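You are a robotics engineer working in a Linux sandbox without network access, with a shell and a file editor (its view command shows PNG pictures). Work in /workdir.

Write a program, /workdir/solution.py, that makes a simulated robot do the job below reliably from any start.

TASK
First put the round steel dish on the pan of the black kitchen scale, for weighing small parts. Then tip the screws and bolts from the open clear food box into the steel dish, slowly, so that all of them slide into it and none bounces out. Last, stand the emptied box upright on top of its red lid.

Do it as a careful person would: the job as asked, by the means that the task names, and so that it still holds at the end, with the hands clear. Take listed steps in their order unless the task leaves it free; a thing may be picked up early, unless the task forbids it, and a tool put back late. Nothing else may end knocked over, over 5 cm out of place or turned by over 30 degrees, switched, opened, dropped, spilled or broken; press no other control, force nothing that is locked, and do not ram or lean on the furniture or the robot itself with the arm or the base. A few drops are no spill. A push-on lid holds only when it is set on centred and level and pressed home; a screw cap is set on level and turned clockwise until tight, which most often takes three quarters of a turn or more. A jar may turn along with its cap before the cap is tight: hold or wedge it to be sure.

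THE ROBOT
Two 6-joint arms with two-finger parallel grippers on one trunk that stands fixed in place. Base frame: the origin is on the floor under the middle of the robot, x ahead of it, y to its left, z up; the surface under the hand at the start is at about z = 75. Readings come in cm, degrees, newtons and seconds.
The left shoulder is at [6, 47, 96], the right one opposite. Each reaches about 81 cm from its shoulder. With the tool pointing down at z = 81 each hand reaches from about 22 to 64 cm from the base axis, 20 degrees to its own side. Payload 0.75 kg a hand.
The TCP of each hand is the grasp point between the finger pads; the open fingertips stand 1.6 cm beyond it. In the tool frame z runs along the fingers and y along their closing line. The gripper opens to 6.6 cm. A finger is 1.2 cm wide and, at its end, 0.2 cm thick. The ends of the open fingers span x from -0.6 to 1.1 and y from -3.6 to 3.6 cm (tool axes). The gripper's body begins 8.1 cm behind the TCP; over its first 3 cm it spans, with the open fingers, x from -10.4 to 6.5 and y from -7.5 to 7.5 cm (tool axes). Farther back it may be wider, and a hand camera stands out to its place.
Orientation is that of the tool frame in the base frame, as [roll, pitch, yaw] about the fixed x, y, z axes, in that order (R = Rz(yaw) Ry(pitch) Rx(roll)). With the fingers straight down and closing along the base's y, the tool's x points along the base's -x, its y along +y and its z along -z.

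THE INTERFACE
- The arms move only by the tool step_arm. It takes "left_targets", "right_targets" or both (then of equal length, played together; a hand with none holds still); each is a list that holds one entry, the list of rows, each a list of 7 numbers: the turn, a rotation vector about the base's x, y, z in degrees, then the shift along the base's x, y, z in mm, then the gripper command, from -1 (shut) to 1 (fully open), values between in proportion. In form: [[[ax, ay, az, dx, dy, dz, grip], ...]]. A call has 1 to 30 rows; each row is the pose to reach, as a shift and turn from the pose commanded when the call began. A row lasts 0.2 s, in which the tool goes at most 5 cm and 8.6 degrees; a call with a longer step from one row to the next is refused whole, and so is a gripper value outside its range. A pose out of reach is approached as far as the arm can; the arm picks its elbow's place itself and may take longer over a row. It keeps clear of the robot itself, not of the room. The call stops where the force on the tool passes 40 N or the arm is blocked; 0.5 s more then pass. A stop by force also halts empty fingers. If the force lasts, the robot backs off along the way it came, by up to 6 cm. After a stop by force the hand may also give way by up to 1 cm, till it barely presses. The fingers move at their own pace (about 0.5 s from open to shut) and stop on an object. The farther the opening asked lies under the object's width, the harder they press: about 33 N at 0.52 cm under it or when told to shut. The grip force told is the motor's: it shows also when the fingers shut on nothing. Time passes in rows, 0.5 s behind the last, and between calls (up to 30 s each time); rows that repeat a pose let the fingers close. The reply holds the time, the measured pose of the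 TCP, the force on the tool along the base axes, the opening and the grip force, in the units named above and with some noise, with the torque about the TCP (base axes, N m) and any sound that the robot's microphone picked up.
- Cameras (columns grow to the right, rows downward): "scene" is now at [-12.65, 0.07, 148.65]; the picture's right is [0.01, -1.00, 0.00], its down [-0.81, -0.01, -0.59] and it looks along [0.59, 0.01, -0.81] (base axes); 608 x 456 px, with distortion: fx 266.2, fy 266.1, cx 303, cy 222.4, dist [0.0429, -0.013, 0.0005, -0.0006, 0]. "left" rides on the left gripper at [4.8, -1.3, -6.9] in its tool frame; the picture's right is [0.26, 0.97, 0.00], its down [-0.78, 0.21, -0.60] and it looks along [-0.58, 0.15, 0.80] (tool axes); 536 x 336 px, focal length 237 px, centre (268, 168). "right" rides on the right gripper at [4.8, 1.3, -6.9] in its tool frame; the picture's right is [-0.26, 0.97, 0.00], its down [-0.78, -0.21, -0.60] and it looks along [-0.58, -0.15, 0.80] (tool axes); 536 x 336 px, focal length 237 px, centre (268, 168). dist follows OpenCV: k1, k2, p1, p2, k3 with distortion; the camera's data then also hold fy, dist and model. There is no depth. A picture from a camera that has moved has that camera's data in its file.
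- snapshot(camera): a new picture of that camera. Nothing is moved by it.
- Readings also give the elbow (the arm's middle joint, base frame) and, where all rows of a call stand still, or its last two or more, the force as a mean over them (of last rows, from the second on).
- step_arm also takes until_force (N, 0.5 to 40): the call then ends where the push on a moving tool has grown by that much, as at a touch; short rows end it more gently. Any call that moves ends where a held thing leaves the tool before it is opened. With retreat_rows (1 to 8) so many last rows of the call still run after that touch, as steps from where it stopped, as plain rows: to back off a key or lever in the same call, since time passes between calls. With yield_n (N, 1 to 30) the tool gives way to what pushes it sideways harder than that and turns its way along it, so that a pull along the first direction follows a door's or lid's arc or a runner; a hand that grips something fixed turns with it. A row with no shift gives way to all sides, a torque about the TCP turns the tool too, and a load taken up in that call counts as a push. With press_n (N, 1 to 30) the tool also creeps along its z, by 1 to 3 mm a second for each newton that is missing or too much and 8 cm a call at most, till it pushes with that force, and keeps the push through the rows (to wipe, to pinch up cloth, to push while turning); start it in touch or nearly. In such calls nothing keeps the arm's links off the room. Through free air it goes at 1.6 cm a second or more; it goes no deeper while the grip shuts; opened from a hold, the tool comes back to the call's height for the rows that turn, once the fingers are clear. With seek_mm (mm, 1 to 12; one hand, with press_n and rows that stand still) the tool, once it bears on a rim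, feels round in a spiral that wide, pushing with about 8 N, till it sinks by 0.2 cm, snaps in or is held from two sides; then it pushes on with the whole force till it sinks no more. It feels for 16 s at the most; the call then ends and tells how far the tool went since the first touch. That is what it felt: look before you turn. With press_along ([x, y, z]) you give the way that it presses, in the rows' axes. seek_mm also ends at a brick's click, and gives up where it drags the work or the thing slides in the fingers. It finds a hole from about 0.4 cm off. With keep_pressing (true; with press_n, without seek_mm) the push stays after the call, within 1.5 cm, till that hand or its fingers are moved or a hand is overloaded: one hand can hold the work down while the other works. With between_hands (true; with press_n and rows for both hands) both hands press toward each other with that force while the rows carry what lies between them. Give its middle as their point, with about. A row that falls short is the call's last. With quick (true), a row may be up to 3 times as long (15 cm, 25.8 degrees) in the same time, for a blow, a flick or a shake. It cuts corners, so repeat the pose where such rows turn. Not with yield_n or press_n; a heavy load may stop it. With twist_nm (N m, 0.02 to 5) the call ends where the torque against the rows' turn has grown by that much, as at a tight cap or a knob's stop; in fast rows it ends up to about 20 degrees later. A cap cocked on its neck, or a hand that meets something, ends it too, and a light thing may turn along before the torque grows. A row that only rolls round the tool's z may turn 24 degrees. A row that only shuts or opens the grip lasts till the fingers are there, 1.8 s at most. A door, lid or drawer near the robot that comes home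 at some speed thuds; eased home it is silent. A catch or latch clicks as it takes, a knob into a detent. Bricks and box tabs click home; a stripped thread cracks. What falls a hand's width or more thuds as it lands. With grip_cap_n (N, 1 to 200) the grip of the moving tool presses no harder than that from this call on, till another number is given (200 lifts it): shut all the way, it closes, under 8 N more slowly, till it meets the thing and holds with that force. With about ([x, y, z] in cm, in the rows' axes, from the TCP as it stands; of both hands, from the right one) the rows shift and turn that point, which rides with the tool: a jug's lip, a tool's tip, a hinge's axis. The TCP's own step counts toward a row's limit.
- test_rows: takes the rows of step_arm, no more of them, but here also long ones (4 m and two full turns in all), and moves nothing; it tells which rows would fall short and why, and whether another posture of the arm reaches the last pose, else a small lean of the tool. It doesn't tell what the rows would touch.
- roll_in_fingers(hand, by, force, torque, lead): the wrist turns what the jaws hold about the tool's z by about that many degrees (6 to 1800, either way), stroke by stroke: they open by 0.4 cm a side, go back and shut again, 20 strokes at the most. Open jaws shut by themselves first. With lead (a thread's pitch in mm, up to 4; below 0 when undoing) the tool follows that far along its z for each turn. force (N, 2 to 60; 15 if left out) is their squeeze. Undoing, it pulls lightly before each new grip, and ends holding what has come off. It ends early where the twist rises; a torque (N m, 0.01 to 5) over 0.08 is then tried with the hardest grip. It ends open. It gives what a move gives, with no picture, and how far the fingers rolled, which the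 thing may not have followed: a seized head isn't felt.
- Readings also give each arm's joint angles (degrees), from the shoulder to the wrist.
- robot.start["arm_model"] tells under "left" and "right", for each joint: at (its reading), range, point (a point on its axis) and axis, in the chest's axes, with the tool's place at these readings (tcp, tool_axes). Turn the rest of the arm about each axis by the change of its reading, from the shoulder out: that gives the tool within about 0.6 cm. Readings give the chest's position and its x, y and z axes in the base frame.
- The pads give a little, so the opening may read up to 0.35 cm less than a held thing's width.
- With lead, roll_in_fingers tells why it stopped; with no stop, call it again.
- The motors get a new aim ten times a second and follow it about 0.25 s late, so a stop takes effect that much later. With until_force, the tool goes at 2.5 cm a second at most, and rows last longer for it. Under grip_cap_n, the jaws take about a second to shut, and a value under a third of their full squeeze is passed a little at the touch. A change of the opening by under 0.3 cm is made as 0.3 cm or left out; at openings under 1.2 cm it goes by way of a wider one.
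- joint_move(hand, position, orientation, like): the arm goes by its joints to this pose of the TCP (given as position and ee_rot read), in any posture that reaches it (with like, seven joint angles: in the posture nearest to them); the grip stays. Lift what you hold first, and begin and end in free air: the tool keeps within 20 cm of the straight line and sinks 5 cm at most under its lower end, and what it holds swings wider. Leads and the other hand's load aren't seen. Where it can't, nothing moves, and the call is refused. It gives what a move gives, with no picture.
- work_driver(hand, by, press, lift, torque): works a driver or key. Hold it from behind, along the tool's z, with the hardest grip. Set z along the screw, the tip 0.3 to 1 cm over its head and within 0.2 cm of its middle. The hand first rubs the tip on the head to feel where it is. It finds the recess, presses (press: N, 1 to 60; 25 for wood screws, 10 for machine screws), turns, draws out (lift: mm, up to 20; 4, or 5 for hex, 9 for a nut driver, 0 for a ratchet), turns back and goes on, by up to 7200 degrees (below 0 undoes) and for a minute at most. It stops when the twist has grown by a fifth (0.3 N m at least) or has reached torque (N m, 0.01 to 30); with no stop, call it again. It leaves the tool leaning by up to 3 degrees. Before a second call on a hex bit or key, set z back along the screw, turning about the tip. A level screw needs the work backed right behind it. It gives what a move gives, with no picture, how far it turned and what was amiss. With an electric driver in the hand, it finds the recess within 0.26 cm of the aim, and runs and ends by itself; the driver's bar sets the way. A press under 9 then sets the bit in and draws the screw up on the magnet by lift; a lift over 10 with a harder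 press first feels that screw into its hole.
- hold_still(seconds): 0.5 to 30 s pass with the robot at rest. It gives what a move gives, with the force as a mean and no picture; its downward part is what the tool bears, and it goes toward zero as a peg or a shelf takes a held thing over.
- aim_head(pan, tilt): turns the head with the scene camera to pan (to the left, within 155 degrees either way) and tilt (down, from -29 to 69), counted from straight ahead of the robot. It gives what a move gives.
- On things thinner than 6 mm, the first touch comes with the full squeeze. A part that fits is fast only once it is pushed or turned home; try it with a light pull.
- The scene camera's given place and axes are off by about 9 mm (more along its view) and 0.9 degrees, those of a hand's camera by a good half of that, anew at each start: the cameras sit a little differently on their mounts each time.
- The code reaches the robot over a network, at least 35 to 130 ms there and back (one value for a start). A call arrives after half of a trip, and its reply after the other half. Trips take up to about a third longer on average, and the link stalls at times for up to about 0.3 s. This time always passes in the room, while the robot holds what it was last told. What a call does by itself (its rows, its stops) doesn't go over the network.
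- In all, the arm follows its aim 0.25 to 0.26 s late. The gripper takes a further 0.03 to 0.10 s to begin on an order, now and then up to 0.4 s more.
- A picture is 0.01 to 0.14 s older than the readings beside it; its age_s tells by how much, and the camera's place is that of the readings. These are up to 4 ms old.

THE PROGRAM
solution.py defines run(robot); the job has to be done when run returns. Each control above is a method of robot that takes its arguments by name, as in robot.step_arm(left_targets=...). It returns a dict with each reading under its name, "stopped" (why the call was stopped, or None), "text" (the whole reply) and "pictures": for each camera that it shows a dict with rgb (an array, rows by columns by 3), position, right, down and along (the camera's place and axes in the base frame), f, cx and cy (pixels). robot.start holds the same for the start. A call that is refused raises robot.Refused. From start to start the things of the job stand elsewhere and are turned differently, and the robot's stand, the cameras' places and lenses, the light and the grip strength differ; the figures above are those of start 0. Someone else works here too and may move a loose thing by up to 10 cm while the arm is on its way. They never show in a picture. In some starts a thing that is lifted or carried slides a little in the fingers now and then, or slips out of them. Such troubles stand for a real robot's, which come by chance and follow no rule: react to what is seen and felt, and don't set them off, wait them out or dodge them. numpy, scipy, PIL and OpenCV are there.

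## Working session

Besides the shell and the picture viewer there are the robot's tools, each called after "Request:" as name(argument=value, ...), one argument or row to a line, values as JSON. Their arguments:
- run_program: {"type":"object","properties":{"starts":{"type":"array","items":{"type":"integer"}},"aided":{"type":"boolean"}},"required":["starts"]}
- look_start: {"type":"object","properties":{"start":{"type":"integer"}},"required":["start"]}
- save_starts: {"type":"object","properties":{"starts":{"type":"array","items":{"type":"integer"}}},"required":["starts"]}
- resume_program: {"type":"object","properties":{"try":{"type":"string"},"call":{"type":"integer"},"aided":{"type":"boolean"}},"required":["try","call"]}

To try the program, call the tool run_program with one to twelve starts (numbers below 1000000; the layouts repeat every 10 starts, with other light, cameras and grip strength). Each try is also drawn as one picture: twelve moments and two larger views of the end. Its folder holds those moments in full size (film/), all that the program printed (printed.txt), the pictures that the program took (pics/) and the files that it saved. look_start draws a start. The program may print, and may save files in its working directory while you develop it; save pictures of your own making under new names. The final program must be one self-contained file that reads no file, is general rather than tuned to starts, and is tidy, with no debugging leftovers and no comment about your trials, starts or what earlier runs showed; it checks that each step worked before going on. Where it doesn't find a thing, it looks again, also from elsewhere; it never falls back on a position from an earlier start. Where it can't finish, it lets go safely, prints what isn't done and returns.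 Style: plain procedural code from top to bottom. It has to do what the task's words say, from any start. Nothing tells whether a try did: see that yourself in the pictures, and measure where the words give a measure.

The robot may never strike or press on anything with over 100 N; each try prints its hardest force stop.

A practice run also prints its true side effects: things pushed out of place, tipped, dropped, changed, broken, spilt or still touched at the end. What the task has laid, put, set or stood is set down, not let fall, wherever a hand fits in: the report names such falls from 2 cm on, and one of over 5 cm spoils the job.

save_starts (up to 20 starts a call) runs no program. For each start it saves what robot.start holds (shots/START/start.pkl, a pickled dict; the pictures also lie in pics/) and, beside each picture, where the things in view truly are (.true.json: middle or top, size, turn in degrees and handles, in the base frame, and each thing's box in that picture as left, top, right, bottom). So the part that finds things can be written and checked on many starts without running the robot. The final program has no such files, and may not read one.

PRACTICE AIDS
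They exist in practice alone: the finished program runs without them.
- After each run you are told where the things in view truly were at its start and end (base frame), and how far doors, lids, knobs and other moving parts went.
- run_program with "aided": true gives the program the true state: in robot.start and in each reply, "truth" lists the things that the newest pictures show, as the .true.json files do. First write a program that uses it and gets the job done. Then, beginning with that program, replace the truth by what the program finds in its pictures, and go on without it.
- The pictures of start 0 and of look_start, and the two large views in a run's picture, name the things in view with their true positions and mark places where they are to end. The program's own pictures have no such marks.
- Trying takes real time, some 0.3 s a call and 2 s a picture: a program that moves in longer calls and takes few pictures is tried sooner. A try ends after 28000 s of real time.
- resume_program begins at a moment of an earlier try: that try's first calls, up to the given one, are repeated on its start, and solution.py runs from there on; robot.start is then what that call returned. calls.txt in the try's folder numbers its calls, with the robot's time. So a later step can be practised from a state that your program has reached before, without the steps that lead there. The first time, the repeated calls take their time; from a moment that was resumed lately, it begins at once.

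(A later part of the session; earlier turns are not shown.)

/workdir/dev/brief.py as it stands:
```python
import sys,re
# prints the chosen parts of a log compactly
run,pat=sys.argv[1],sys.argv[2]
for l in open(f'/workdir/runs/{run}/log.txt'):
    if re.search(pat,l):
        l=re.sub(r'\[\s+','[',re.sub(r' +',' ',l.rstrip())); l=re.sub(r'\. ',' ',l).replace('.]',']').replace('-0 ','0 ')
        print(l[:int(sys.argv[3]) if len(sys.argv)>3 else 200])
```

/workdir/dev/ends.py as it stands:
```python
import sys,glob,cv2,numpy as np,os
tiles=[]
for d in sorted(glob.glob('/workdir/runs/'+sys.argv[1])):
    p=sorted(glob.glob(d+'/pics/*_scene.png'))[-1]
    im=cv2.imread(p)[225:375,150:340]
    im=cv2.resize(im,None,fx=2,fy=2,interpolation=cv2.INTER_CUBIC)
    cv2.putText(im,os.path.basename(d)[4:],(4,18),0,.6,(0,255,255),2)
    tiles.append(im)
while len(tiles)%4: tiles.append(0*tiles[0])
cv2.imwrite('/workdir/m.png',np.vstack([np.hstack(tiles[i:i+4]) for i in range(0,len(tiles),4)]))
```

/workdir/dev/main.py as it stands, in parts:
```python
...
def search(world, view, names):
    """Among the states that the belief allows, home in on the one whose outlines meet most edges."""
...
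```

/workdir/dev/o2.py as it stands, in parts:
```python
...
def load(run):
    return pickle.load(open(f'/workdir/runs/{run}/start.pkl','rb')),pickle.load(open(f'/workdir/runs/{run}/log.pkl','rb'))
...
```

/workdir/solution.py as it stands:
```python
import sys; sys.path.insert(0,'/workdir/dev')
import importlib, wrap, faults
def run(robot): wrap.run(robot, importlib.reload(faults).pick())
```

```bash
cd /workdir; cat /tmp/v31.out; pgrep -f v31.py; echo '{}' > dev/plan.json; grep screws runs/037_start91/log.txt | tail -8 | cut -c1-200; ls runs/037_start91/film; python3 - <<'E'
import pickle,cv2,numpy as np
L=pickle.load(open('/workdir/runs/037_start91/log.pkl','rb'))
P=[e for e in L if e['tag'].startswith('pour')][-1]; I=[e for e in L if e['tag'].startswith('is_empty')][-1]; S=L[-1]
for e in L[-5:]:
    t=e['truth']; t=t['things'] if isinstance(t,dict) else t
    print(e['tag'],[(x['name'][:5],x['centre']) for x in t if x['name'].endswith(('bolt','screw'))])
c=lambda im:cv2.resize(im[...,::-1],(600,450),interpolation=cv2.INTER_CUBIC)
cv2.imwrite('/workdir/m.png',np.hstack([c(P['pic']['rgb'][100:250,180:380]),c(I['pic']['rgb'][30:270,110:430]),c(S['pic']['rgb'][225:330,215:355])]))
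E
```

```text
39
('0123', 0) mean [0.4  0.34 0.39 0.41] max [0.74 0.63 1.05 0.89] >1: [0 0 1 0] seen [1.72 3.   2.74 2.   2.23 2.26 2.23]
('0123', -2.6) mean [0.45 0.39 0.4  0.47] max [2.21 1.55 1.   1.13] >1: [1 1 1 2] seen [1.95 2.9  2.62 1.97 2.23 2.23 2.23]
        screws [[42.3, 2.7, 79.7], [43.6, 4.0, 79.2], [46.1, 0.4, 78.5], [42.0, 4.7, 78.5]]
        screws [[42.3, 2.7, 79.7], [43.6, 4.0, 79.2], [46.1, 0.4, 78.5], [42.0, 4.7, 78.5]]
        screws [[42.3, 2.7, 79.7], [43.6, 4.0, 79.2], [46.1, 0.4, 78.5], [42.0, 4.7, 78.5]]
        screws [[42.3, 2.7, 79.7], [43.6, 4.0, 79.2], [46.1, 0.4, 78.5], [42.0, 4.7, 78.5]]
        screws [[42.3, 2.7, 79.7], [43.6, 4.0, 79.2], [46.1, 0.4, 78.5], [42.0, 4.7, 78.5]]
        screws [[42.3, 2.7, 79.7], [43.6, 4.0, 79.2], [46.1, 0.4, 78.5], [42.0, 4.7, 78.5]]
        screws [[42.3, 2.7, 79.7], [43.6, 4.0, 79.2], [46.1, 0.4, 78.5], [42.0, 4.7, 78.5]]
     screws seen False
00_0s.png
01_18s.png
02_47s.png
03_73s.png
04_96s.png
05_111s.png
06_142s.png
07_169s.png
08_212s.png
09_257s.png
10_338s.png
11_387s.png
pour [('steel', [42.3, 2.7, 79.7]), ('brass', [43.6, 4.0, 79.2]), ('nylon', [46.1, 0.4, 78.5]), ('nylon', [42.0, 4.7, 78.5])]
is_empty/look_at_held_box/look_at [('steel', [42.3, 2.7, 79.7]), ('brass', [43.6, 4.0, 79.2]), ('nylon', [46.1, 0.4, 78.5]), ('nylon', [42.0, 4.7, 78.5])]
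set_on_seat/look_at_held_box/look_at [('steel', [42.3, 2.7, 79.7]), ('brass', [43.6, 4.0, 79.2]), ('nylon', [42.0, 4.7, 78.5])]
set_on_seat/look_at_held_box/look_at [('steel', [42.3, 2.7, 79.7]), ('brass', [43.6, 4.0, 79.2]), ('nylon', [42.0, 4.7, 78.5])]
survey [('steel', [42.3, 2.7, 79.7]), ('brass', [43.6, 4.0, 79.2]), ('nylon', [42.0, 4.7, 78.5])]
```

View /workdir/m.png

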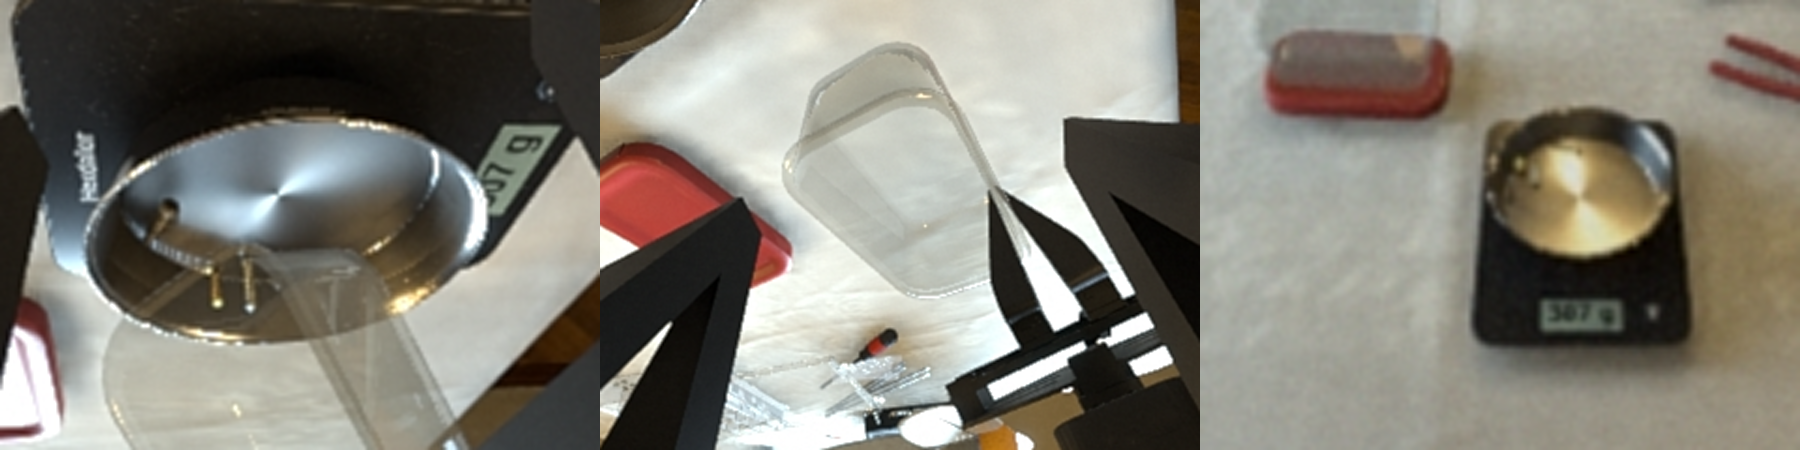

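```bash
cd /workdir; for s in 91 97; do echo == $s; python3 dev/brief.py 037_start$s 'set_on_seat|lid \[|b[0-9]+ \|' 210 | tail -22 | cut -c1-210; python3 dev/brief.py 037_start$s 'locate.*box' 200 | tail -1; done
```

```text
== 91
 c204 l set_on_seat [10.8 0.3 -0.3 0.9 0.3 1.1] n7 -> [54.1 24.1 84.2] F[-18 6 1] o0.28 box [58.2 20.6 82.8] h-89 t1 ERR [0.8 0.5 0.3] true t1 low 79.4
 c205 l set_on_seat [0.3 -0.2 0.1 0.9 -0.3 0.8] n2 -> [54.5 23.9 84.3] F[-17 7 0] o0.28 box [58.6 20.5 82.8] h-89 t0 ERR [0.8 0.6 0.3] true t0 low 79.4
 c206 r set_on_seat [7.8 -1.4 -1.5 6.9 -3 -6.4] n5 -> [40.4 5.7 94.8] F[2 4 7] o6.55
 c207 r set_on_seat [7.9 -1.3 -1.5 7.2 -3.2 -6.4] n5 -> [48.2 4.3 93.3] F[-17 -18 -1] o6.55
#31 call 209 t349.5 LOOK right set_on_seat/look_at_held_box/look_at
 observe ['box'] b39 | box [58.6 19.3 83 ] h-89 t0 ERR [0.8 -0.5 0.4] true t0 low 79.5
 locate True l38 l42 | lid [58.5 20.4 76.1] h-89 t5 ERR [1.5 0.5 -0.2] true t3 low 75.0
 c210 l set_on_seat [-0.1 0.6 -0.3 -0.1 -0.3 0.1] n2 -> [54.3 24.5 83.6] F[18 -8 -5] o0.28 box [58.4 20.4 82.5] h-88 t1 ERR [0.7 -0.1 0.6] true t0 low 78.8
 c211 l set_on_seat [0 -0.1 0.4 -0.5 -0.2 -0.5] n2 -> [54.3 24.5 84.1] F[16 -7 -7] o0.28 box [58.4 20.4 83 ] h-89 t0 ERR [0.7 -0.1 0.7] true t1 low 79.2
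#32 call 213 t353.9 LOOK right set_on_seat/look_at_held_box/look_at
 observe ['box'] b37 | box [58.4 19.9 83 ] h-89 t0 ERR [0.7 -0.6 0.7] true t0 low 79.2
 locate True l40 l42 | lid [58.4 20.3 76.1] h-89 t6 ERR [1.4 0.4 -0.2] true t3 low 75.0
 c214 l set_on_seat [0 0 -1.5 0.1 0.2 0.2] n4 -> [54.2 24.4 82.7] F[1 1 3] o0.28 box [58.4 20.3 81.6] h-89 t0 ERR [0.8 -0.2 0.6] true t1 low 77.9
 c215 l set_on_seat [0 0 -0.4 0 0 0 ] n3 -> [54.3 24.5 82.4] F[2 -1 6] o0.28 box [58.5 20.3 81.4] h-89 t0 ERR [0.8 -0.2 0.7] true t1 low 77.6
 c216 l set_on_seat [0 0 -4 0 0 0] n25 -> [54.3 24.4 82.4] F[1 0 -1] o0.28 box [58.4 20.3 81.4] h-89 t1 ERR [0.7 -0.2 0.7] true t1 low 77.6 stopped in row 3 (left hand): the force on the tool changed by as much
 c217 l set_on_seat [0 0 -0.4 0 0 0 ] n3 -> [54.2 24.4 82.4] F[3 0 10] o0.28 box [58.3 20.3 81.3] h-89 t0 ERR [0.7 -0.2 0.7] true t1 low 77.6
 c218 l set_on_seat [0 0 -4 0 0 0] n25 -> [54.5 24.1 82 ] F[1 0 2] o0.31 box [58.7 19.9 81.1] h-89 t1 ERR [0.7 -0.4 0.8] true t4 low 76.6 stopped in row 10 (left hand): the force on the tool changed by as much 
 c219 l set_on_seat [0 0 0 0 0 0] n4 -> [54.4 24.1 82 ] F[-6 2 -1] o2.3
 c220 l set_on_seat [-1.6 3.4 7.1 0 0 0 ] n5 -> [52.6 27.3 89 ] F[16 -6 -4] o2.3
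 c221 l set_on_seat [0 0 0 0 0 0] n4 -> [52.7 27.4 89 ] F[14 -4 -4] o6.61
 locate True l35 l37 l37 l37 l18 | lid [58.5 20.3 76.1] h-89 t6 ERR [1.5 0.4 -0.2] true t3 low 75.0
 locate True b46 b46 b46 b17 b17 | box [58.7 20.4 80.5] h-90 t8 ERR [0.9 0.1 0.3] true t6 low 76.2
 locate True b46 b46 b46 b17 b17 | box [58.7 20.4 80.5] h-90 t8 ERR [0.9 0.1 0.3] true t6 low 76.2
== 97
 observe ['box'] b18 | box [39.2 1.2 89.1] h-43 t102 ERR [-0.3 0.2 0.3] true t99 low 79.5
 observe ['box'] b20 | box [40.2 1.2 88.3] h-45 t108 ERR [-0.3 -0.2 0 ] true t108 low 78.8
 observe ['box'] b32 | box [37.8 20.5 83.4] h-91 t3 ERR [0.1 0.2 0 ] true t4 low 79.8
 c154 l set_on_seat [9.7 -0.3 -0.2 -1.6 0.1 0.6] n6 -> [43.5 22.8 84.6] F[-12 5 1] o0.29 box [47.4 20.2 83.1] h-90 t2 ERR [0.1 0.2 -0.1] true t3 low 79.8
 c155 l set_on_seat [9.8 -0.2 -0.2 -1.9 -0.1 0.7] n6 -> [53.2 22.8 83.8] F[-16 5 0] o0.29 box [57.2 20.2 82.3] h-89 t1 ERR [0.1 0.3 -0.2] true t1 low 79.3
 c156 l set_on_seat [0.1 -0.1 0.6 -0.2 -0.6 -0.4] n2 -> [53.2 22.7 83.9] F[6 -3 -10] o0.29 box [57.2 20.1 82.5] h-90 t0 ERR [0.1 0.3 -0.1] true t1 low 79.4
 c157 l set_on_seat [0 0 0.5 0 -0.4 0 ] n2 -> [53.1 22.7 84.3] F[14 -3 -8] o0.29 box [57.1 20.1 82.9] h-90 t0 ERR [0.1 0.3 -0.1] true t1 low 79.8
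 c158 r set_on_seat [13.5 -2.5 -2.7 14.7 -3.9 -10.9] n7 -> [47.2 4.3 93.3] F[-14 -16 0] o6.58
#26 call 160 t280.1 LOOK right set_on_seat/look_at_held_box/look_at
 observe ['box'] b35 | box [56.9 19.4 83.4] h-90 t0 ERR [-0.1 -0.4 0.4] true t1 low 79.8
 locate True l41 l43 | lid [57.2 20 76.1] h-90 t4 ERR [0.2 0.1 -0.2] true t3 low 75.0
 c161 l set_on_seat [0.3 0.2 -1.8 -0.5 0 0 ] n4 -> [53.3 22.9 82.9] F[2 -2 5] o0.29 box [57.2 19.9 81.9] h-90 t1 ERR [-0.1 -0.1 0.2] true t1 low 78.5
 c162 l set_on_seat [-0.1 0.1 -0.4 0.4 0.6 -0.1] n2 -> [53.4 22.9 82.6] F[-16 4 2] o0.29 box [57.3 20 81.6] h-90 t0 ERR [-0.1 -0.1 0.3] true t1 low 78.2
 c163 l set_on_seat [0 0 -0.4 0 0 0 ] n3 -> [53.4 22.9 82.3] F[4 -1 5] o0.29 box [57.3 19.9 81.3] h-90 t0 ERR [-0.1 -0.1 0.3] true t1 low 77.9
 c164 l set_on_seat [0 0 -4 0 0 0] n25 -> [53.5 22.8 81.8] F[6 0 1] o0.29 box [57.4 19.8 80.9] h-90 t1 ERR [-0.1 -0.2 0.3] true t2 low 77.4 stopped in row 7 (left hand): the force on the tool changed by as much
 c165 l set_on_seat [0 0 -0.4 0 0 0 ] n3 -> [53.5 22.9 81.8] F[2 -1 10] o0.29 box [57.4 19.9 80.8] h-90 t1 ERR [-0.1 -0.1 0.2] true t2 low 77.3
 c166 l set_on_seat [0 0 -4 0 0 0] n25 -> [53.7 22.6 81.6] F[5 -2 2] o0.29 box [57.6 19.6 80.7] h-90 t2 ERR [-0.2 -0.3 0.3] true t4 low 76.9 stopped in row 7 (left hand): the force on the tool changed by as muc
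 c167 l set_on_seat [0 0 0 0 0 0] n4 -> [53.7 22.7 81.6] F[1 0 -1] o2.3
 c168 l set_on_seat [-1.5 3.7 6.9 0 0 0 ] n5 -> [52.3 26.4 88.2] F[16 -4 -4] o2.3
 c169 l set_on_seat [0 0 0 0 0 0] n4 -> [52.2 26.5 88.2] F[16 -5 -4] o6.6
 locate True l36 l37 l37 l37 l20 | lid [57.2 20 76.1] h-90 t4 ERR [0.1 0.1 -0.2] true t3 low 75.0
 locate True b48 b49 b48 b22 b21 | box [58 20.4 80.3] h-90 t2 ERR [0.1 0.4 0.1] true t4 low 76.6
 locate True b48 b49 b48 b22 b21 | box [58 20.4 80.3] h-90 t2 ERR [0.1 0.4 0.1] true t4 low 76.6
```

```bash
cd /workdir; python3 - <<'E'
import re,glob
for f in sorted(glob.glob('runs/03[67]_start*/log.txt')):
    t=open(f).read().split('\n'); out=[]
    for i,l in enumerate(t):
        if 'LOOK' in l and 'calibrate' in l:
            n=t[i+1]; q=re.search(r'\] (s\S+ l\S+ d\S+ b\S+)',n).group(1); e=re.findall(r'ERR \[\s*(\S+)',n)
            out.append(q.replace('-','')+' ('+e[0]+')')
    end=[l for l in t if 'locate' in l and '| box' in l][-1]
    print(f[5:16],' | '.join(out),re.search(r'true t\d+',end).group(0))
E
python3 dev/brief.py 037_start91 'locate' 150 | head -4
```

```text
036_start90 s13 l58 d0 b31 (2.9) | s51 l58 d45 b30 (1.6) | s54 l56 d39 b39 (1.) | s60 l66 d0 b36 (1.1) | s50 l60 d0 b41 (0.7) | s58 l0 d44 b31 (0.3) | s47 l34 d45 b27 (0.3) true t4
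036_start93 s44 l51 d0 b25 (1.5) | s43 l54 d28 b18 (0.9) | s47 l57 d0 b30 (0.4) | s60 l63 d0 b20 (0.5) | s57 l57 d0 b35 (0.2) | s51 l27 d49 b29 (0.1) | s43 l0 d55 b30 (0.1) true t5
036_start99 s25 l48 d0 b29 (1.1) | s51 l49 d44 b21 (0.9) | s54 l59 d0 b36 (0.4) | s61 l64 d0 b23 (0.5) | s52 l56 d0 b31 (0.1) | s43 l18 d37 b26 (0.1) | s41 l0 d46 b19 (0.1) true t4
037_start91 s14 l50 d0 b25 (1.9) | s40 l39 d41 b17 (2.2) | s40 l50 d34 b32 (1.) | s43 l55 d0 b23 (1.) | s41 l42 d0 b42 (0.9) | s37 l12 d31 b40 (1.2) | s43 l0 d50 b24 (1.) true t6
037_start92 s29 l52 d0 b24 (1.4) | s56 l54 d50 b23 (1.) | s53 l57 d48 b30 (0.4) | s60 l64 d0 b20 (0.4) | s48 l49 d0 b29 (-0.3) | s41 l0 d35 b31 (-0.5) | s46 l48 d44 b17 (-0.5) true t3
037_start94 s27 l52 d7 b27 (1.5) | s49 l57 d46 b28 (1.1) | s50 l60 d50 b39 (0.6) | s58 l66 d0 b39 (0.7) | s46 l59 d40 b42 (0.6) | s53 l37 d54 b30 (0.1) | s43 l0 d51 b26 (0.2) true t4
037_start95 s40 l57 d0 b33 (1.2) | s49 l57 d48 b26 (0.4) | s52 l59 d45 b36 (-0.2) | s61 l66 d0 b36 (-0.) | s51 l59 d41 b32 (-0.) | s40 l13 d44 b26 (0.1) | s41 l0 d36 b23 (0.1) true t5
037_start96 s28 l61 d0 b30 (3.) | s43 l59 d44 b31 (2.1) | s43 l60 d0 b34 (1.4) | s59 l66 d0 b37 (1.3) | s54 l61 d0 b36 (0.9) | s43 l0 d32 b32 (0.3) | s40 l0 d42 b30 (0.4) true t5
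037_start97 s25 l55 d0 b29 (2.6) | s50 l42 d47 b26 (1.8) | s51 l41 d48 b31 (1.1) | s57 l63 d0 b32 (1.2) | s56 l58 d26 b40 (0.1) | s51 l11 d38 b36 (-0.) | s49 l27 d40 b17 (0.) true t4
037_start98 s30 l43 d0 b27 (1.8) | s41 l53 d41 b23 (0.8) | s45 l60 d0 b36 (0.7) | s62 l66 d0 b34 (0.7) | s55 l61 d0 b36 (0.2) | s42 l0 d33 b33 (0.1) | s44 l8 d39 b20 (0.1) true t4
 locate True s39 s36 s12 | scale [43.4 -0.3 75.9] h0 t0
 locate True l66 l66 l66 | lid [60 20.4 76.5] h-90 t3 ERR [3 0.5 0.2] true t3 low 75.0
 locate True d48 d20 d24 | dish [36.1 -27.5 77.1] h0 t0 ERR [2.3 0.2 0 ] true t0 low 75.0
 locate True b29 b22 b17 | box [40.1 18.8 78.1] h1 t0 ERR [2.1 0.8 0.1] true t0 low 75.0
```

```bash
cd /workdir; cp dev/main.py dev/main_v6.py; cp dev/main.py solution.py; diff dev/main_v5.py solution.py | grep '^[<>]' | cut -c1-125; python3 -m pyflakes solution.py 2>&1 | head -3; grep -nE 'truth|open\(|pickle|imwrite|print' solution.py
```

```text
> def grip_offset(world, name):
>     """The shift and turn, in the tool's axes, by which a thing lies off its proper place in the fingers."""
>     return difference(np.eye(4), inv(hand_pose(world, HANDS[name])) @ thing_pose(world, name) @ grip_in(name))
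> 
> 
<     offset = inv(hand_pose(world, HANDS[name])) @ thing_pose(world, name) @ grip_in(name)
<     world['things'][name] = twist(difference(np.eye(4), offset) * [1, 0, 1, 0, 1, 0]) @ inv(grip_in(name))
>     world['things'][name] = twist(grip_offset(world, name) * [1, 0, 1, 0, 1, 0]) @ inv(grip_in(name))
<     for stage in range(9):
>     for stage in range(18):
<         score = sum(support(view, name, T @ twist(changes @ J.T), stage // 3)[0] for name, T, J in linear)
<         best = guesses[np.argsort(.004 * (guesses ** 2).sum(1) - score)[:max(8, 60 >> stage // 2)]]
>         score = sum(support(view, name, T @ twist(changes @ J.T), stage // 6)[0] for name, T, J in linear)
>         best = guesses[np.argsort(.004 * (guesses ** 2).sum(1) - score)[:max(8, 60 >> stage // 4)]]
<         scatter = .35 * finest ** ((stage + 1) / 9)
>         scatter = .35 * finest ** ((stage + 1) / 18)
<     loosen(world, name, {'dish': [.1, .1, .4, 3, 3, 1], 'box': [.5, .03, .5, .5, 2, .5]}[name])
<     observe(world, view, [name])
>     before = world['P'].copy()
>     loosen(world, name, {'dish': [.1, .1, .4, 3, 3, 1], 'box': [.6, .03, .7, .5, 4, .5]}[name])
>     if not observe(world, view, [name]):
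>         world['P'] = before
>     # From afar the rim of the clear box can be mistaken for its foot, which shifts it lengthwise.
>     loosen(world, 'box', [1.5, .3, 0, 0, 0, 0])
<         if sum(good) < 2:
>         if good.count(False) > 1:
> def check_hold(world, view):
>     """A box that has slid far towards the fingertips is not poured from; it has to be taken anew."""
>     follow(world, view, 'box')
>     if grip_offset(world, 'box')[2] > 1.3:
>         raise Setback('the box has slid too far in the fingers')
> 
> 
<     high, low = 7, 3.4
>     high, low = 8, 3.4
>     check_hold(world, look_at(world, 'right', thing_pose(world, 'box')[:3, 3], (100, 30, 0), 36))
<     follow(world, look(world, 'right'), 'box')
<     follow(world, view, 'box')
>     check_hold(world, view)
<     carry(world, 'box', pouring_pose(world, 120, high + 1), fixes=2, speed=1)
>     carry(world, 'box', pouring_pose(world, 120, high), fixes=2, speed=1)
<         carry(world, 'box', pouring_pose(world, tilt, high + 1), spin=4)
>         carry(world, 'box', pouring_pose(world, tilt, high), spin=4)
<         if attempt in (2, 4):
<             # After repeated setbacks the beliefs themselves are in doubt, so all is measured anew.
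>         if attempt in (2, 4) or not world['calibrated']:
>             # A failed calibration or repeated setbacks put the beliefs in doubt, so all is measured anew.
python3.13: No module named pyflakes
841:            print('Setback:', problem)
847:    print('Not done: ' + '; '.join(missing) if missing else 'Done.')
```

Request:
run_program(
  starts=[3000,3001,3002,3003,3004,3005,3006,3007,3008,3009],
)

```text
start 3000: the program ran to its end; ended at 315 s after 192 calls; force stops 0; side effects: none; picture: runs/038_start3000/film.png
truly, at the start (base frame, cm): steel parts dish middle [36.4, -27.5, 77.1], turned -144.0 degrees; kitchen scale pan top [41.8, -1.0, 76.8], turned -90.0 degrees; food box middle [38.0, 18.0, 78.0], turned 0.0 degrees; steel bolt middle [38.3, 19.2, 75.6], turned -90.0 degrees; brass bolt middle [35.2, 19.2, 75.6], turned -90.0 degrees; nylon wing screw middle [41.0, 18.0, 75.7], turned -90.0 degrees; nylon wing screw middle [32.6, 17.1, 75.7], turned -90.0 degrees; lid middle [57.0, 19.9, 76.3], turned -90.0 degrees; kitchen scale tare button middle [31.4, -6.5, 76.9], slid to -0.0 (shut 0.0, open 0.2); kitchen scale middle [40.0, -1.0, 75.9], turned -90.0 degrees; pliers middle [55.8, -21.7, 75.8], turned -118.0 degrees
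truly, at the end (base frame, cm): steel parts dish middle [41.1, -1.0, 78.9], turned -146.0 degrees; kitchen scale pan top [41.8, -1.0, 76.8], turned -90.0 degrees; food box middle [57.4, 19.7, 80.1], turned -91.0 degrees; steel bolt middle [41.5, 3.7, 78.5], turned 125.0 degrees; brass bolt middle [43.6, 3.2, 78.5], turned 118.0 degrees; nylon wing screw middle [40.3, -0.5, 78.5], turned 44.0 degrees; nylon wing screw middle [43.8, 0.6, 78.5], turned 82.0 degrees; lid middle [57.1, 19.9, 76.3], turned -90.0 degrees; foam repair panel middle [55.0, -43.5, 75.8], turned -76.0 degrees; kitchen scale tare button middle [31.4, -6.5, 76.9], slid to -0.0 (shut 0.0, open 0.2)
truly, parts that move: kitchen scale tare button slides from 0 (shut) to 2 (open) mm: -0 at the start, -0 to -0 on the way, -0 at the end; servo tester knob turns from -120 (shut) to 120 (open) degrees: -120 at the start, -120 to -120 on the way, -120 at the end; servo tester power button slides from 0 (shut) to 2 (open) mm: -0 at the start, -0 to -0 on the way, -0 at the end; servo arm turns from -60 (shut) to 60 (open) degrees: -60 at the start, -60 to -60 on the way, -60 at the end; compartment box lid turns from 0 (shut) to 181 (open) degrees: 181 at the start, 181 to 181 on the way, 181 at the end
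Done.

start 3001: the program ran to its end; ended at 310 s after 188 calls; force stops 0; side effects: none; picture: runs/038_start3001/film.png
truly, at the start (base frame, cm): steel parts dish middle [33.8, -27.7, 77.1], turned 20.0 degrees; kitchen scale pan top [41.8, -1.0, 76.8], turned -90.0 degrees; food box middle [38.0, 18.0, 78.0], turned 0.0 degrees; steel bolt middle [38.3, 19.2, 75.6], turned -90.0 degrees; nylon wing screw middle [41.0, 18.0, 75.7], turned -90.0 degrees; nylon wing screw middle [32.6, 17.1, 75.7], turned -90.0 degrees; lid middle [57.0, 19.9, 76.3], turned -90.0 degrees; kitchen scale tare button middle [31.4, -6.5, 76.9], slid to -0.0 (shut 0.0, open 0.2); pliers middle [55.8, -21.7, 75.8], turned -118.0 degrees; kitchen scale middle [40.0, -1.0, 75.9], turned -90.0 degrees; foam repair panel middle [55.0, -43.5, 75.8], turned -76.0 degrees
truly, at the end (base frame, cm): steel parts dish middle [41.3, -1.2, 78.9], turned 24.0 degrees; kitchen scale pan top [41.8, -1.0, 76.8], turned -90.0 degrees; food box middle [57.5, 19.9, 80.1], turned -91.0 degrees; steel bolt middle [42.9, 2.8, 78.7], turned -147.0 degrees; brass bolt middle [41.6, 1.5, 78.5], turned -13.0 degrees; nylon wing screw middle [45.4, 1.4, 78.5], turned 174.0 degrees; nylon wing screw middle [42.5, 3.8, 78.5], turned 85.0 degrees; lid middle [57.0, 19.9, 76.3], turned -90.0 degrees; foam repair panel middle [55.0, -43.5, 75.8], turned -76.0 degrees; kitchen scale tare button middle [31.4, -6.5, 76.9], slid to -0.0 (shut 0.0, open 0.2)
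truly, parts that move: kitchen scale tare button slides from 0 (shut) to 2 (open) mm: -0 at the start, -0 to -0 on the way, -0 at the end; servo tester knob turns from -120 (shut) to 120 (open) degrees: -120 at the start, -120 to -120 on the way, -120 at the end; servo tester power button slides from 0 (shut) to 2 (open) mm: -0 at the start, -0 to -0 on the way, -0 at the end; servo arm turns from -60 (shut) to 60 (open) degrees: -60 at the start, -60 to -60 on the way, -60 at the end; compartment box lid turns from 0 (shut) to 181 (open) degrees: 181 at the start, 181 to 181 on the way, 181 at the end
Done.

start 3002: the program ran to its end; ended at 304 s after 189 calls; force stops 0; side effects: none; picture: runs/038_start3002/film.png
truly, at the start (base frame, cm): steel parts dish middle [35.2, -29.0, 77.1], turned 86.0 degrees; kitchen scale pan top [36.8, 4.0, 76.8], turned -90.0 degrees; food box middle [33.0, 23.0, 78.0], turned 0.0 degrees; steel bolt middle [33.3, 24.2, 75.6], turned -90.0 degrees; nylon wing screw middle [36.0, 23.0, 75.7], turned -90.0 degrees; nylon wing screw middle [27.6, 22.1, 75.7], turned -90.0 degrees; lid middle [52.0, 24.9, 76.3], turned -90.0 degrees; kitchen scale tare button middle [26.4, -1.5, 76.9], slid to -0.0 (shut 0.0, open 0.2); kitchen scale middle [35.0, 4.0, 75.9], turned -90.0 degrees; pliers middle [50.8, -16.7, 75.8], turned -118.0 degrees; foam repair panel middle [50.0, -38.5, 75.8], turned -76.0 degrees
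truly, at the end (base frame, cm): steel parts dish middle [35.7, 4.4, 78.9], turned 80.0 degrees; kitchen scale pan top [36.8, 4.0, 76.8], turned -90.0 degrees; food box middle [52.4, 24.9, 80.1], turned -91.0 degrees; steel bolt middle [35.1, 7.9, 78.5], turned -102.0 degrees; brass bolt middle [35.6, 6.2, 78.5], turned -28.0 degrees; nylon wing screw middle [38.2, 8.7, 78.7], turned -152.0 degrees; nylon wing screw middle [37.2, 8.9, 78.5], turned -73.0 degrees; lid middle [52.0, 24.9, 76.3], turned -90.0 degrees; foam repair panel middle [50.0, -38.5, 75.8], turned -76.0 degrees
truly, parts that move: kitchen scale tare button slides from 0 (shut) to 2 (open) mm: -0 at the start, -0 to -0 on the way, -0 at the end; servo tester knob turns from -120 (shut) to 120 (open) degrees: -120 at the start, -120 to -120 on the way, -120 at the end; servo tester power button slides from 0 (shut) to 2 (open) mm: -0 at the start, -0 to -0 on the way, -0 at the end; servo arm turns from -60 (shut) to 60 (open) degrees: -60 at the start, -60 to -60 on the way, -60 at the end; compartment box lid turns from 0 (shut) to 181 (open) degrees: 181 at the start, 181 to 181 on the way, 181 at the end
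Done.

start 3003: the program ran to its end; ended at 307 s after 185 calls; force stops 0; side effects: none; picture: runs/038_start3003/film.png
truly, at the start (base frame, cm): steel parts dish middle [25.6, -19.9, 77.1], turned -93.0 degrees; kitchen scale pan top [36.8, 9.0, 76.8], turned -90.0 degrees; food box middle [33.0, 28.0, 78.0], turned 0.0 degrees; nylon wing screw middle [36.0, 28.0, 75.7], turned -90.0 degrees; lid middle [52.0, 29.9, 76.3], turned -90.0 degrees; kitchen scale tare button middle [26.4, 3.5, 76.9], slid to -0.0 (shut 0.0, open 0.2); pliers middle [50.8, -11.7, 75.8], turned -118.0 degrees; kitchen scale middle [35.0, 9.0, 75.9], turned -90.0 degrees; foam repair panel middle [50.0, -33.5, 75.8], turned -76.0 degrees; servo tester knob middle [68.1, -9.1, 78.6], turned to -120.0 degrees (shut -120.0, open 120.0); servo tester power button middle [67.2, -4.1, 77.8], slid to -0.0 (shut 0.0, open 0.2)
truly, at the end (base frame, cm): steel parts dish middle [36.8, 9.1, 78.9], turned -93.0 degrees; kitchen scale pan top [36.8, 9.0, 76.8], turned -90.0 degrees; food box middle [52.4, 29.8, 80.1], turned -91.0 degrees; steel bolt middle [38.9, 10.7, 78.5], turned -173.0 degrees; brass bolt middle [37.9, 13.8, 78.5], turned 71.0 degrees; nylon wing screw middle [35.4, 12.8, 78.5], turned 173.0 degrees; nylon wing screw middle [36.1, 9.6, 78.5], turned -154.0 degrees; lid middle [52.1, 30.0, 76.3], turned -90.0 degrees; foam repair panel middle [50.0, -33.5, 75.8], turned -76.0 degrees; kitchen scale middle [35.0, 9.0, 75.9], turned -90.0 degrees; cleaning rag middle [51.7, -56.8, 75.3], its own corners [[43.9, -44.7, 75.3], [39.6, -63.9, 75.3], [58.9, -68.3, 75.4], [63.3, -49.1, 75.3]], 100% lying open
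truly, parts that move: kitchen scale tare button slides from 0 (shut) to 2 (open) mm: -0 at the start, -0 to -0 on the way, -0 at the end; servo tester knob turns from -120 (shut) to 120 (open) degrees: -120 at the start, -120 to -120 on the way, -120 at the end; servo tester power button slides from 0 (shut) to 2 (open) mm: -0 at the start, -0 to -0 on the way, -0 at the end; servo arm turns from -60 (shut) to 60 (open) degrees: -60 at the start, -60 to -60 on the way, -60 at the end; compartment box lid turns from 0 (shut) to 181 (open) degrees: 181 at the start, 181 to 181 on the way, 181 at the end
Done.

start 3004: the program ran to its end; ended at 318 s after 197 calls; force stops 0; side effects: none; picture: runs/038_start3004/film.png
truly, at the start (base frame, cm): steel parts dish middle [37.8, -21.3, 77.1], turned -121.0 degrees; kitchen scale pan top [41.8, -1.0, 76.8], turned -90.0 degrees; food box middle [38.0, 18.0, 78.0], turned 0.0 degrees; steel bolt middle [38.3, 19.2, 75.6], turned -90.0 degrees; brass bolt middle [35.2, 19.2, 75.6], turned -90.0 degrees; nylon wing screw middle [41.0, 18.0, 75.7], turned -90.0 degrees; nylon wing screw middle [32.6, 17.1, 75.7], turned -90.0 degrees; lid middle [57.0, 19.9, 76.3], turned -90.0 degrees; kitchen scale tare button middle [31.4, -6.5, 76.9], slid to -0.0 (shut 0.0, open 0.2); kitchen scale middle [40.0, -1.0, 75.9], turned -90.0 degrees
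truly, at the end (base frame, cm): steel parts dish middle [40.9, -0.8, 78.9], turned -129.0 degrees; kitchen scale pan top [41.8, -1.0, 76.8], turned -90.0 degrees; food box middle [57.0, 20.1, 80.0], turned -90.0 degrees; steel bolt middle [42.5, 1.7, 78.5], turned -10.0 degrees; brass bolt middle [43.3, 1.8, 78.5], turned -20.0 degrees; nylon wing screw middle [37.1, 3.5, 78.5], turned -47.0 degrees; nylon wing screw middle [38.3, -4.6, 78.5], turned -46.0 degrees; lid middle [57.0, 19.9, 76.3], turned -90.0 degrees; foam repair panel middle [55.0, -43.5, 75.8], turned -76.0 degrees; kitchen scale tare button middle [31.4, -6.5, 76.9], slid to -0.0 (shut 0.0, open 0.2)
truly, parts that move: kitchen scale tare button slides from 0 (shut) to 2 (open) mm: -0 at the start, -0 to -0 on the way, -0 at the end; servo tester power button slides from 0 (shut) to 2 (open) mm: -0 at the start, -0 to -0 on the way, -0 at the end; servo tester knob turns from -120 (shut) to 120 (open) degrees: -120 at the start, -120 to -120 on the way, -120 at the end; servo arm turns from -60 (shut) to 60 (open) degrees: -60 at the start, -60 to -60 on the way, -60 at the end; compartment box lid turns from 0 (shut) to 181 (open) degrees: 181 at the start, 181 to 181 on the way, 181 at the end
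Done.

start 3005: the program ran to its end; ended at 311 s after 187 calls; force stops 0; side effects: none; picture: runs/038_start3005/film.png
truly, at the start (base frame, cm): steel parts dish middle [32.2, -20.5, 77.1], turned -62.0 degrees; kitchen scale pan top [36.8, 4.0, 76.8], turned -90.0 degrees; food box middle [33.0, 23.0, 78.0], turned 0.0 degrees; steel bolt middle [33.3, 24.2, 75.6], turned -90.0 degrees; brass bolt middle [30.2, 24.2, 75.6], turned -90.0 degrees; nylon wing screw middle [36.0, 23.0, 75.7], turned -90.0 degrees; nylon wing screw middle [27.6, 22.1, 75.7], turned -90.0 degrees; lid middle [52.0, 24.9, 76.3], turned -90.0 degrees; kitchen scale tare button middle [26.4, -1.5, 76.9], slid to -0.0 (shut 0.0, open 0.2); kitchen scale middle [35.0, 4.0, 75.9], turned -90.0 degrees; pliers middle [50.8, -16.7, 75.8], turned -118.0 degrees; servo tester power button middle [67.2, -9.1, 77.8], slid to -0.0 (shut 0.0, open 0.2); foam repair panel middle [50.0, -38.5, 75.8], turned -76.0 degrees; servo tester knob middle [68.0, -14.2, 78.6], turned to -120.0 degrees (shut -120.0, open 120.0)
truly, at the end (base frame, cm): steel parts dish middle [36.6, 4.0, 78.9], turned -56.0 degrees; kitchen scale pan top [36.8, 4.0, 76.8], turned -90.0 degrees; food box middle [52.6, 24.9, 80.2], turned -90.0 degrees; steel bolt middle [39.0, 7.7, 78.7], turned -100.0 degrees; brass bolt middle [35.6, 2.1, 78.5], turned 122.0 degrees; nylon wing screw middle [32.5, 1.9, 78.5], turned 4.0 degrees; nylon wing screw middle [38.0, 8.4, 78.5], turned -29.0 degrees; lid middle [52.1, 24.9, 76.3], turned -90.0 degrees; foam repair panel middle [50.0, -38.5, 75.8], turned -76.0 degrees
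truly, parts that move: kitchen scale tare button slides from 0 (shut) to 2 (open) mm: -0 at the start, -0 to -0 on the way, -0 at the end; servo tester power button slides from 0 (shut) to 2 (open) mm: -0 at the start, -0 to -0 on the way, -0 at the end; servo tester knob turns from -120 (shut) to 120 (open) degrees: -120 at the start, -120 to -120 on the way, -120 at the end; servo arm turns from -60 (shut) to 60 (open) degrees: -60 at the start, -60 to -60 on the way, -60 at the end; compartment box lid turns from 0 (shut) to 181 (open) degrees: 181 at the start, 181 to 181 on the way, 181 at the end
Done.

start 3006: the program ran to its end; ended at 324 s after 195 calls; force stops 0; side effects: none; picture: runs/038_start3006/film.png
truly, at the start (base frame, cm): steel parts dish middle [33.6, -28.5, 77.1], turned 33.0 degrees; kitchen scale pan top [41.8, -1.0, 76.8], turned -90.0 degrees; food box middle [38.0, 18.0, 78.0], turned 0.0 degrees; steel bolt middle [38.3, 19.2, 75.6], turned -90.0 degrees; brass bolt middle [35.2, 19.2, 75.6], turned -90.0 degrees; nylon wing screw middle [41.0, 18.0, 75.7], turned -90.0 degrees; nylon wing screw middle [32.6, 17.1, 75.7], turned -90.0 degrees; lid middle [57.0, 19.9, 76.3], turned -90.0 degrees; kitchen scale tare button middle [31.4, -6.5, 76.9], slid to -0.0 (shut 0.0, open 0.2); kitchen scale middle [40.0, -1.0, 75.9], turned -90.0 degrees; pliers middle [55.8, -21.7, 75.8], turned -118.0 degrees
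truly, at the end (base frame, cm): steel parts dish middle [40.8, -1.1, 78.9], turned 35.0 degrees; kitchen scale pan top [41.8, -1.0, 76.8], turned -90.0 degrees; food box middle [57.0, 19.7, 79.8], turned -90.0 degrees; steel bolt middle [44.0, 0.2, 78.5], turned 41.0 degrees; brass bolt middle [42.8, 2.5, 78.5], turned -124.0 degrees; nylon wing screw middle [36.1, 1.8, 78.5], turned 145.0 degrees; nylon wing screw middle [41.2, 3.5, 78.5], turned -108.0 degrees; lid middle [57.0, 19.9, 76.3], turned -90.0 degrees; foam repair panel middle [55.0, -43.5, 75.8], turned -76.0 degrees; kitchen scale tare button middle [31.4, -6.5, 76.9], slid to -0.0 (shut 0.0, open 0.2)
truly, parts that move: kitchen scale tare button slides from 0 (shut) to 2 (open) mm: -0 at the start, -0 to -0 on the way, -0 at the end; servo tester knob turns from -120 (shut) to 120 (open) degrees: -120 at the start, -120 to -120 on the way, -120 at the end; servo tester power button slides from 0 (shut) to 2 (open) mm: -0 at the start, -0 to -0 on the way, -0 at the end; servo arm turns from -60 (shut) to 60 (open) degrees: -60 at the start, -60 to -60 on the way, -60 at the end; compartment box lid turns from 0 (shut) to 181 (open) degrees: 181 at the start, 181 to 181 on the way, 181 at the end
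Done.

start 3007: the program ran to its end; ended at 319 s after 193 calls; force stops 0; side effects: none; picture: runs/038_start3007/film.png
truly, at the start (base frame, cm): steel parts dish middle [38.0, -27.2, 77.1], turned -119.0 degrees; kitchen scale pan top [41.8, -1.0, 76.8], turned -90.0 degrees; food box middle [38.0, 18.0, 78.0], turned 0.0 degrees; steel bolt middle [38.3, 19.2, 75.6], turned -90.0 degrees; brass bolt middle [35.2, 19.2, 75.6], turned -90.0 degrees; nylon wing screw middle [41.0, 18.0, 75.7], turned -90.0 degrees; nylon wing screw middle [32.6, 17.1, 75.7], turned -90.0 degrees; lid middle [57.0, 19.9, 76.3], turned -90.0 degrees; kitchen scale tare button middle [31.4, -6.5, 76.9], slid to -0.0 (shut 0.0, open 0.2); kitchen scale middle [40.0, -1.0, 75.9], turned -90.0 degrees
truly, at the end (base frame, cm): steel parts dish middle [40.9, -0.1, 78.9], turned -121.0 degrees; kitchen scale pan top [41.8, -1.0, 76.8], turned -90.0 degrees; food box middle [57.0, 19.7, 80.1], turned -92.0 degrees; steel bolt middle [44.0, 3.7, 78.5], turned 29.0 degrees; brass bolt middle [43.1, 4.4, 78.5], turned -178.0 degrees; nylon wing screw middle [43.0, -1.3, 78.5], turned -138.0 degrees; nylon wing screw middle [40.2, 4.2, 78.5], turned -172.0 degrees; lid middle [57.0, 19.9, 76.3], turned -90.0 degrees; foam repair panel middle [55.0, -43.5, 75.8], turned -76.0 degrees; kitchen scale tare button middle [31.4, -6.5, 76.9], slid to -0.0 (shut 0.0, open 0.2)
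truly, parts that move: kitchen scale tare button slides from 0 (shut) to 2 (open) mm: -0 at the start, -0 to -0 on the way, -0 at the end; servo tester knob turns from -120 (shut) to 120 (open) degrees: -120 at the start, -120 to -120 on the way, -120 at the end; servo tester power button slides from 0 (shut) to 2 (open) mm: -0 at the start, -0 to -0 on the way, -0 at the end; servo arm turns from -60 (shut) to 60 (open) degrees: -60 at the start, -60 to -60 on the way, -60 at the end; compartment box lid turns from 0 (shut) to 181 (open) degrees: 181 at the start, 181 to 181 on the way, 181 at the end
Done.

start 3008: the program ran to its end; ended at 304 s after 181 calls; force stops 0; side effects: none; picture: runs/038_start3008/film.png
truly, at the start (base frame, cm): steel parts dish middle [29.0, -30.3, 77.1], turned -134.0 degrees; kitchen scale pan top [36.8, 4.0, 76.8], turned -90.0 degrees; food box middle [33.0, 23.0, 78.0], turned 0.0 degrees; steel bolt middle [33.3, 24.2, 75.6], turned -90.0 degrees; brass bolt middle [30.2, 24.2, 75.6], turned -90.0 degrees; nylon wing screw middle [36.0, 23.0, 75.7], turned -90.0 degrees; nylon wing screw middle [27.6, 22.1, 75.7], turned -90.0 degrees; lid middle [52.0, 24.9, 76.3], turned -90.0 degrees; kitchen scale tare button middle [26.4, -1.5, 76.9], slid to -0.0 (shut 0.0, open 0.2); kitchen scale middle [35.0, 4.0, 75.9], turned -90.0 degrees; pliers middle [50.8, -16.7, 75.8], turned -118.0 degrees; foam repair panel middle [50.0, -38.5, 75.8], turned -76.0 degrees
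truly, at the end (base frame, cm): steel parts dish middle [36.7, 3.9, 78.9], turned -130.0 degrees; kitchen scale pan top [36.8, 4.0, 76.8], turned -90.0 degrees; food box middle [52.0, 24.7, 80.0], turned -90.0 degrees; steel bolt middle [36.8, 8.1, 78.5], turned -152.0 degrees; brass bolt middle [40.0, 7.6, 78.5], turned 102.0 degrees; nylon wing screw middle [41.8, 4.0, 78.5], turned 161.0 degrees; nylon wing screw middle [32.0, 4.6, 78.5], turned 1.0 degrees; lid middle [52.0, 24.9, 76.3], turned -90.0 degrees; foam repair panel middle [50.0, -38.5, 75.8], turned -76.0 degrees
truly, parts that move: kitchen scale tare button slides from 0 (shut) to 2 (open) mm: -0 at the start, -0 to -0 on the way, -0 at the end; servo tester knob turns from -120 (shut) to 120 (open) degrees: -120 at the start, -120 to -120 on the way, -120 at the end; servo tester power button slides from 0 (shut) to 2 (open) mm: -0 at the start, -0 to -0 on the way, -0 at the end; compartment box lid turns from 0 (shut) to 181 (open) degrees: 181 at the start, 181 to 181 on the way, 181 at the end
Done.

start 3009: the program ran to its end; ended at 300 s after 184 calls; force stops 0; side effects: none; picture: runs/038_start3009/film.png
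truly, at the start (base frame, cm): steel parts dish middle [28.9, -25.9, 77.1], turned -179.0 degrees; kitchen scale pan top [36.8, -1.0, 76.8], turned -90.0 degrees; food box middle [33.0, 18.0, 78.0], turned 0.0 degrees; steel bolt middle [33.3, 19.2, 75.6], turned -90.0 degrees; brass bolt middle [30.2, 19.2, 75.6], turned -90.0 degrees; nylon wing screw middle [36.0, 18.0, 75.7], turned -90.0 degrees; nylon wing screw middle [27.6, 17.1, 75.7], turned -90.0 degrees; lid middle [52.0, 19.9, 76.3], turned -90.0 degrees; kitchen scale tare button middle [26.4, -6.5, 76.9], slid to -0.0 (shut 0.0, open 0.2); kitchen scale middle [35.0, -1.0, 75.9], turned -90.0 degrees; pliers middle [50.8, -21.7, 75.8], turned -118.0 degrees; servo tester knob middle [68.1, -19.1, 78.6], turned to -120.0 degrees (shut -120.0, open 120.0)
truly, at the end (base frame, cm): steel parts dish middle [36.8, -0.5, 78.9], turned 180.0 degrees; kitchen scale pan top [36.8, -1.0, 76.8], turned -90.0 degrees; food box middle [52.1, 19.8, 80.1], turned -91.0 degrees; steel bolt middle [38.1, 3.7, 78.5], turned -17.0 degrees; brass bolt middle [40.3, 2.8, 78.5], turned -46.0 degrees; nylon wing screw middle [39.3, 3.5, 78.5], turned 126.0 degrees; nylon wing screw middle [37.3, 0.8, 78.5], turned -52.0 degrees; lid middle [52.0, 19.9, 76.3], turned -90.0 degrees; foam repair panel middle [50.0, -43.5, 75.8], turned -76.0 degrees; cross screwdriver middle [60.5, 55.6, 75.7], turned 120.0 degrees; kitchen scale tare button middle [26.4, -6.5, 76.9], slid to -0.0 (shut 0.0, open 0.2); pliers middle [50.8, -21.7, 75.8], turned -118.0 degrees
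truly, parts that move: kitchen scale tare button slides from 0 (shut) to 2 (open) mm: -0 at the start, -0 to -0 on the way, -0 at the end; servo tester knob turns from -120 (shut) to 120 (open) degrees: -120 at the start, -120 to -120 on the way, -120 at the end; servo tester power button slides from 0 (shut) to 2 (open) mm: -0 at the start, -0 to -0 on the way, -0 at the end; servo arm turns from -60 (shut) to 60 (open) degrees: -60 at the start, -60 to -60 on the way, -60 at the end; compartment box lid turns from 0 (shut) to 181 (open) degrees: 181 at the start, 181 to 181 on the way, 181 at the end
Done.
```

```bash
cd /workdir; cmp solution.py dev/main_v6.py && cmp solution.py runs/038_start3009/solution.py && echo "solution.py = tested version"; python3 dev/ends.py '038_start*'; cat runs/038_start*/printed.txt | sort | uniq -c
```

```text
solution.py = tested version
     10 Done.
```

View /workdir/m.png

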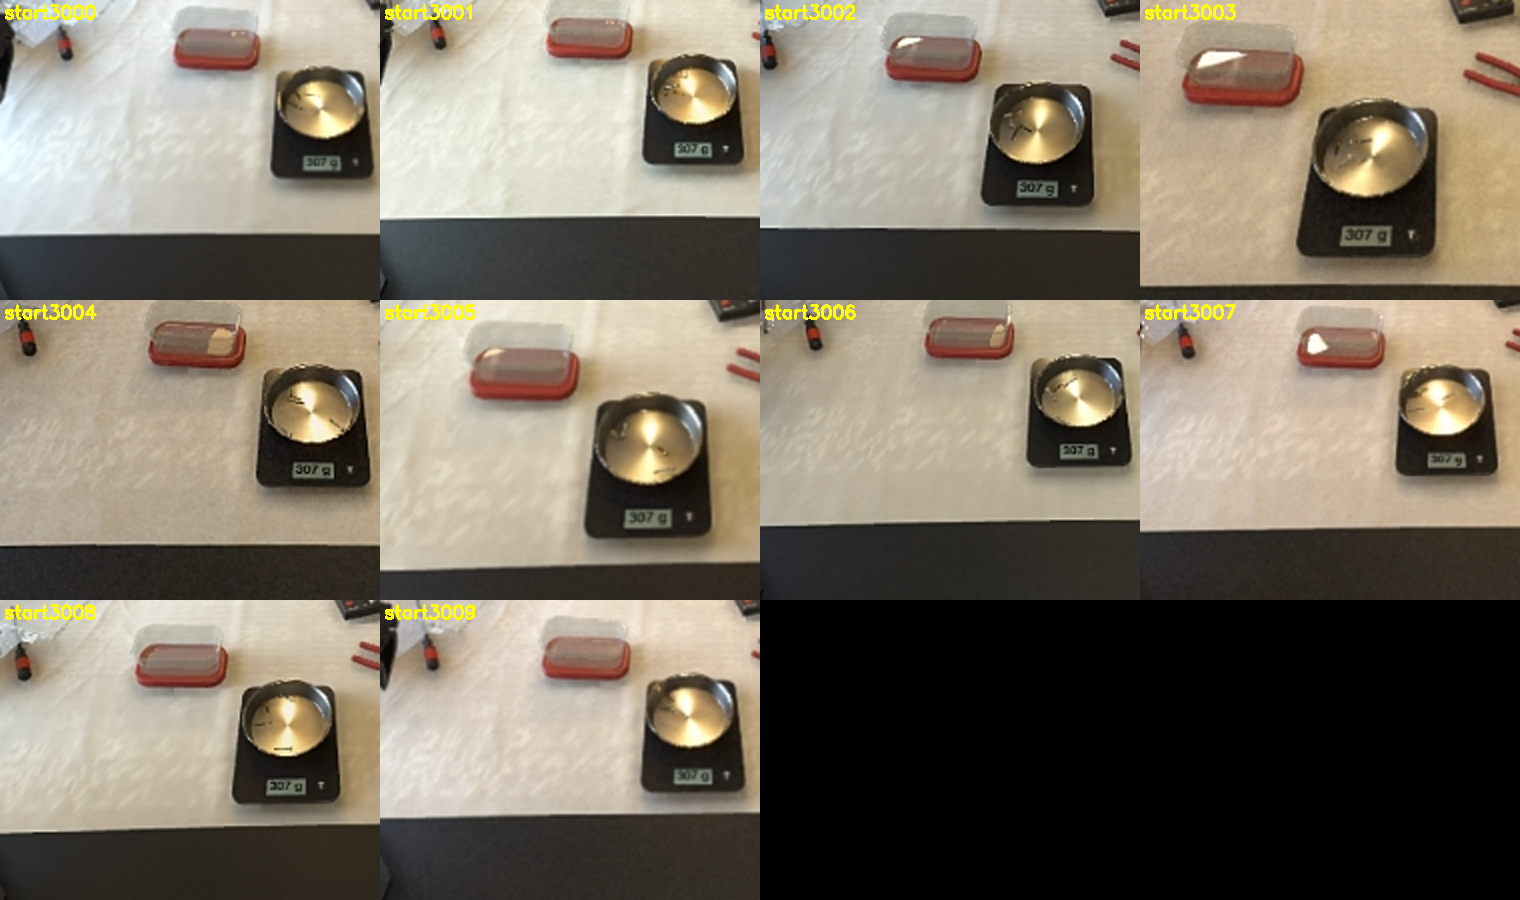

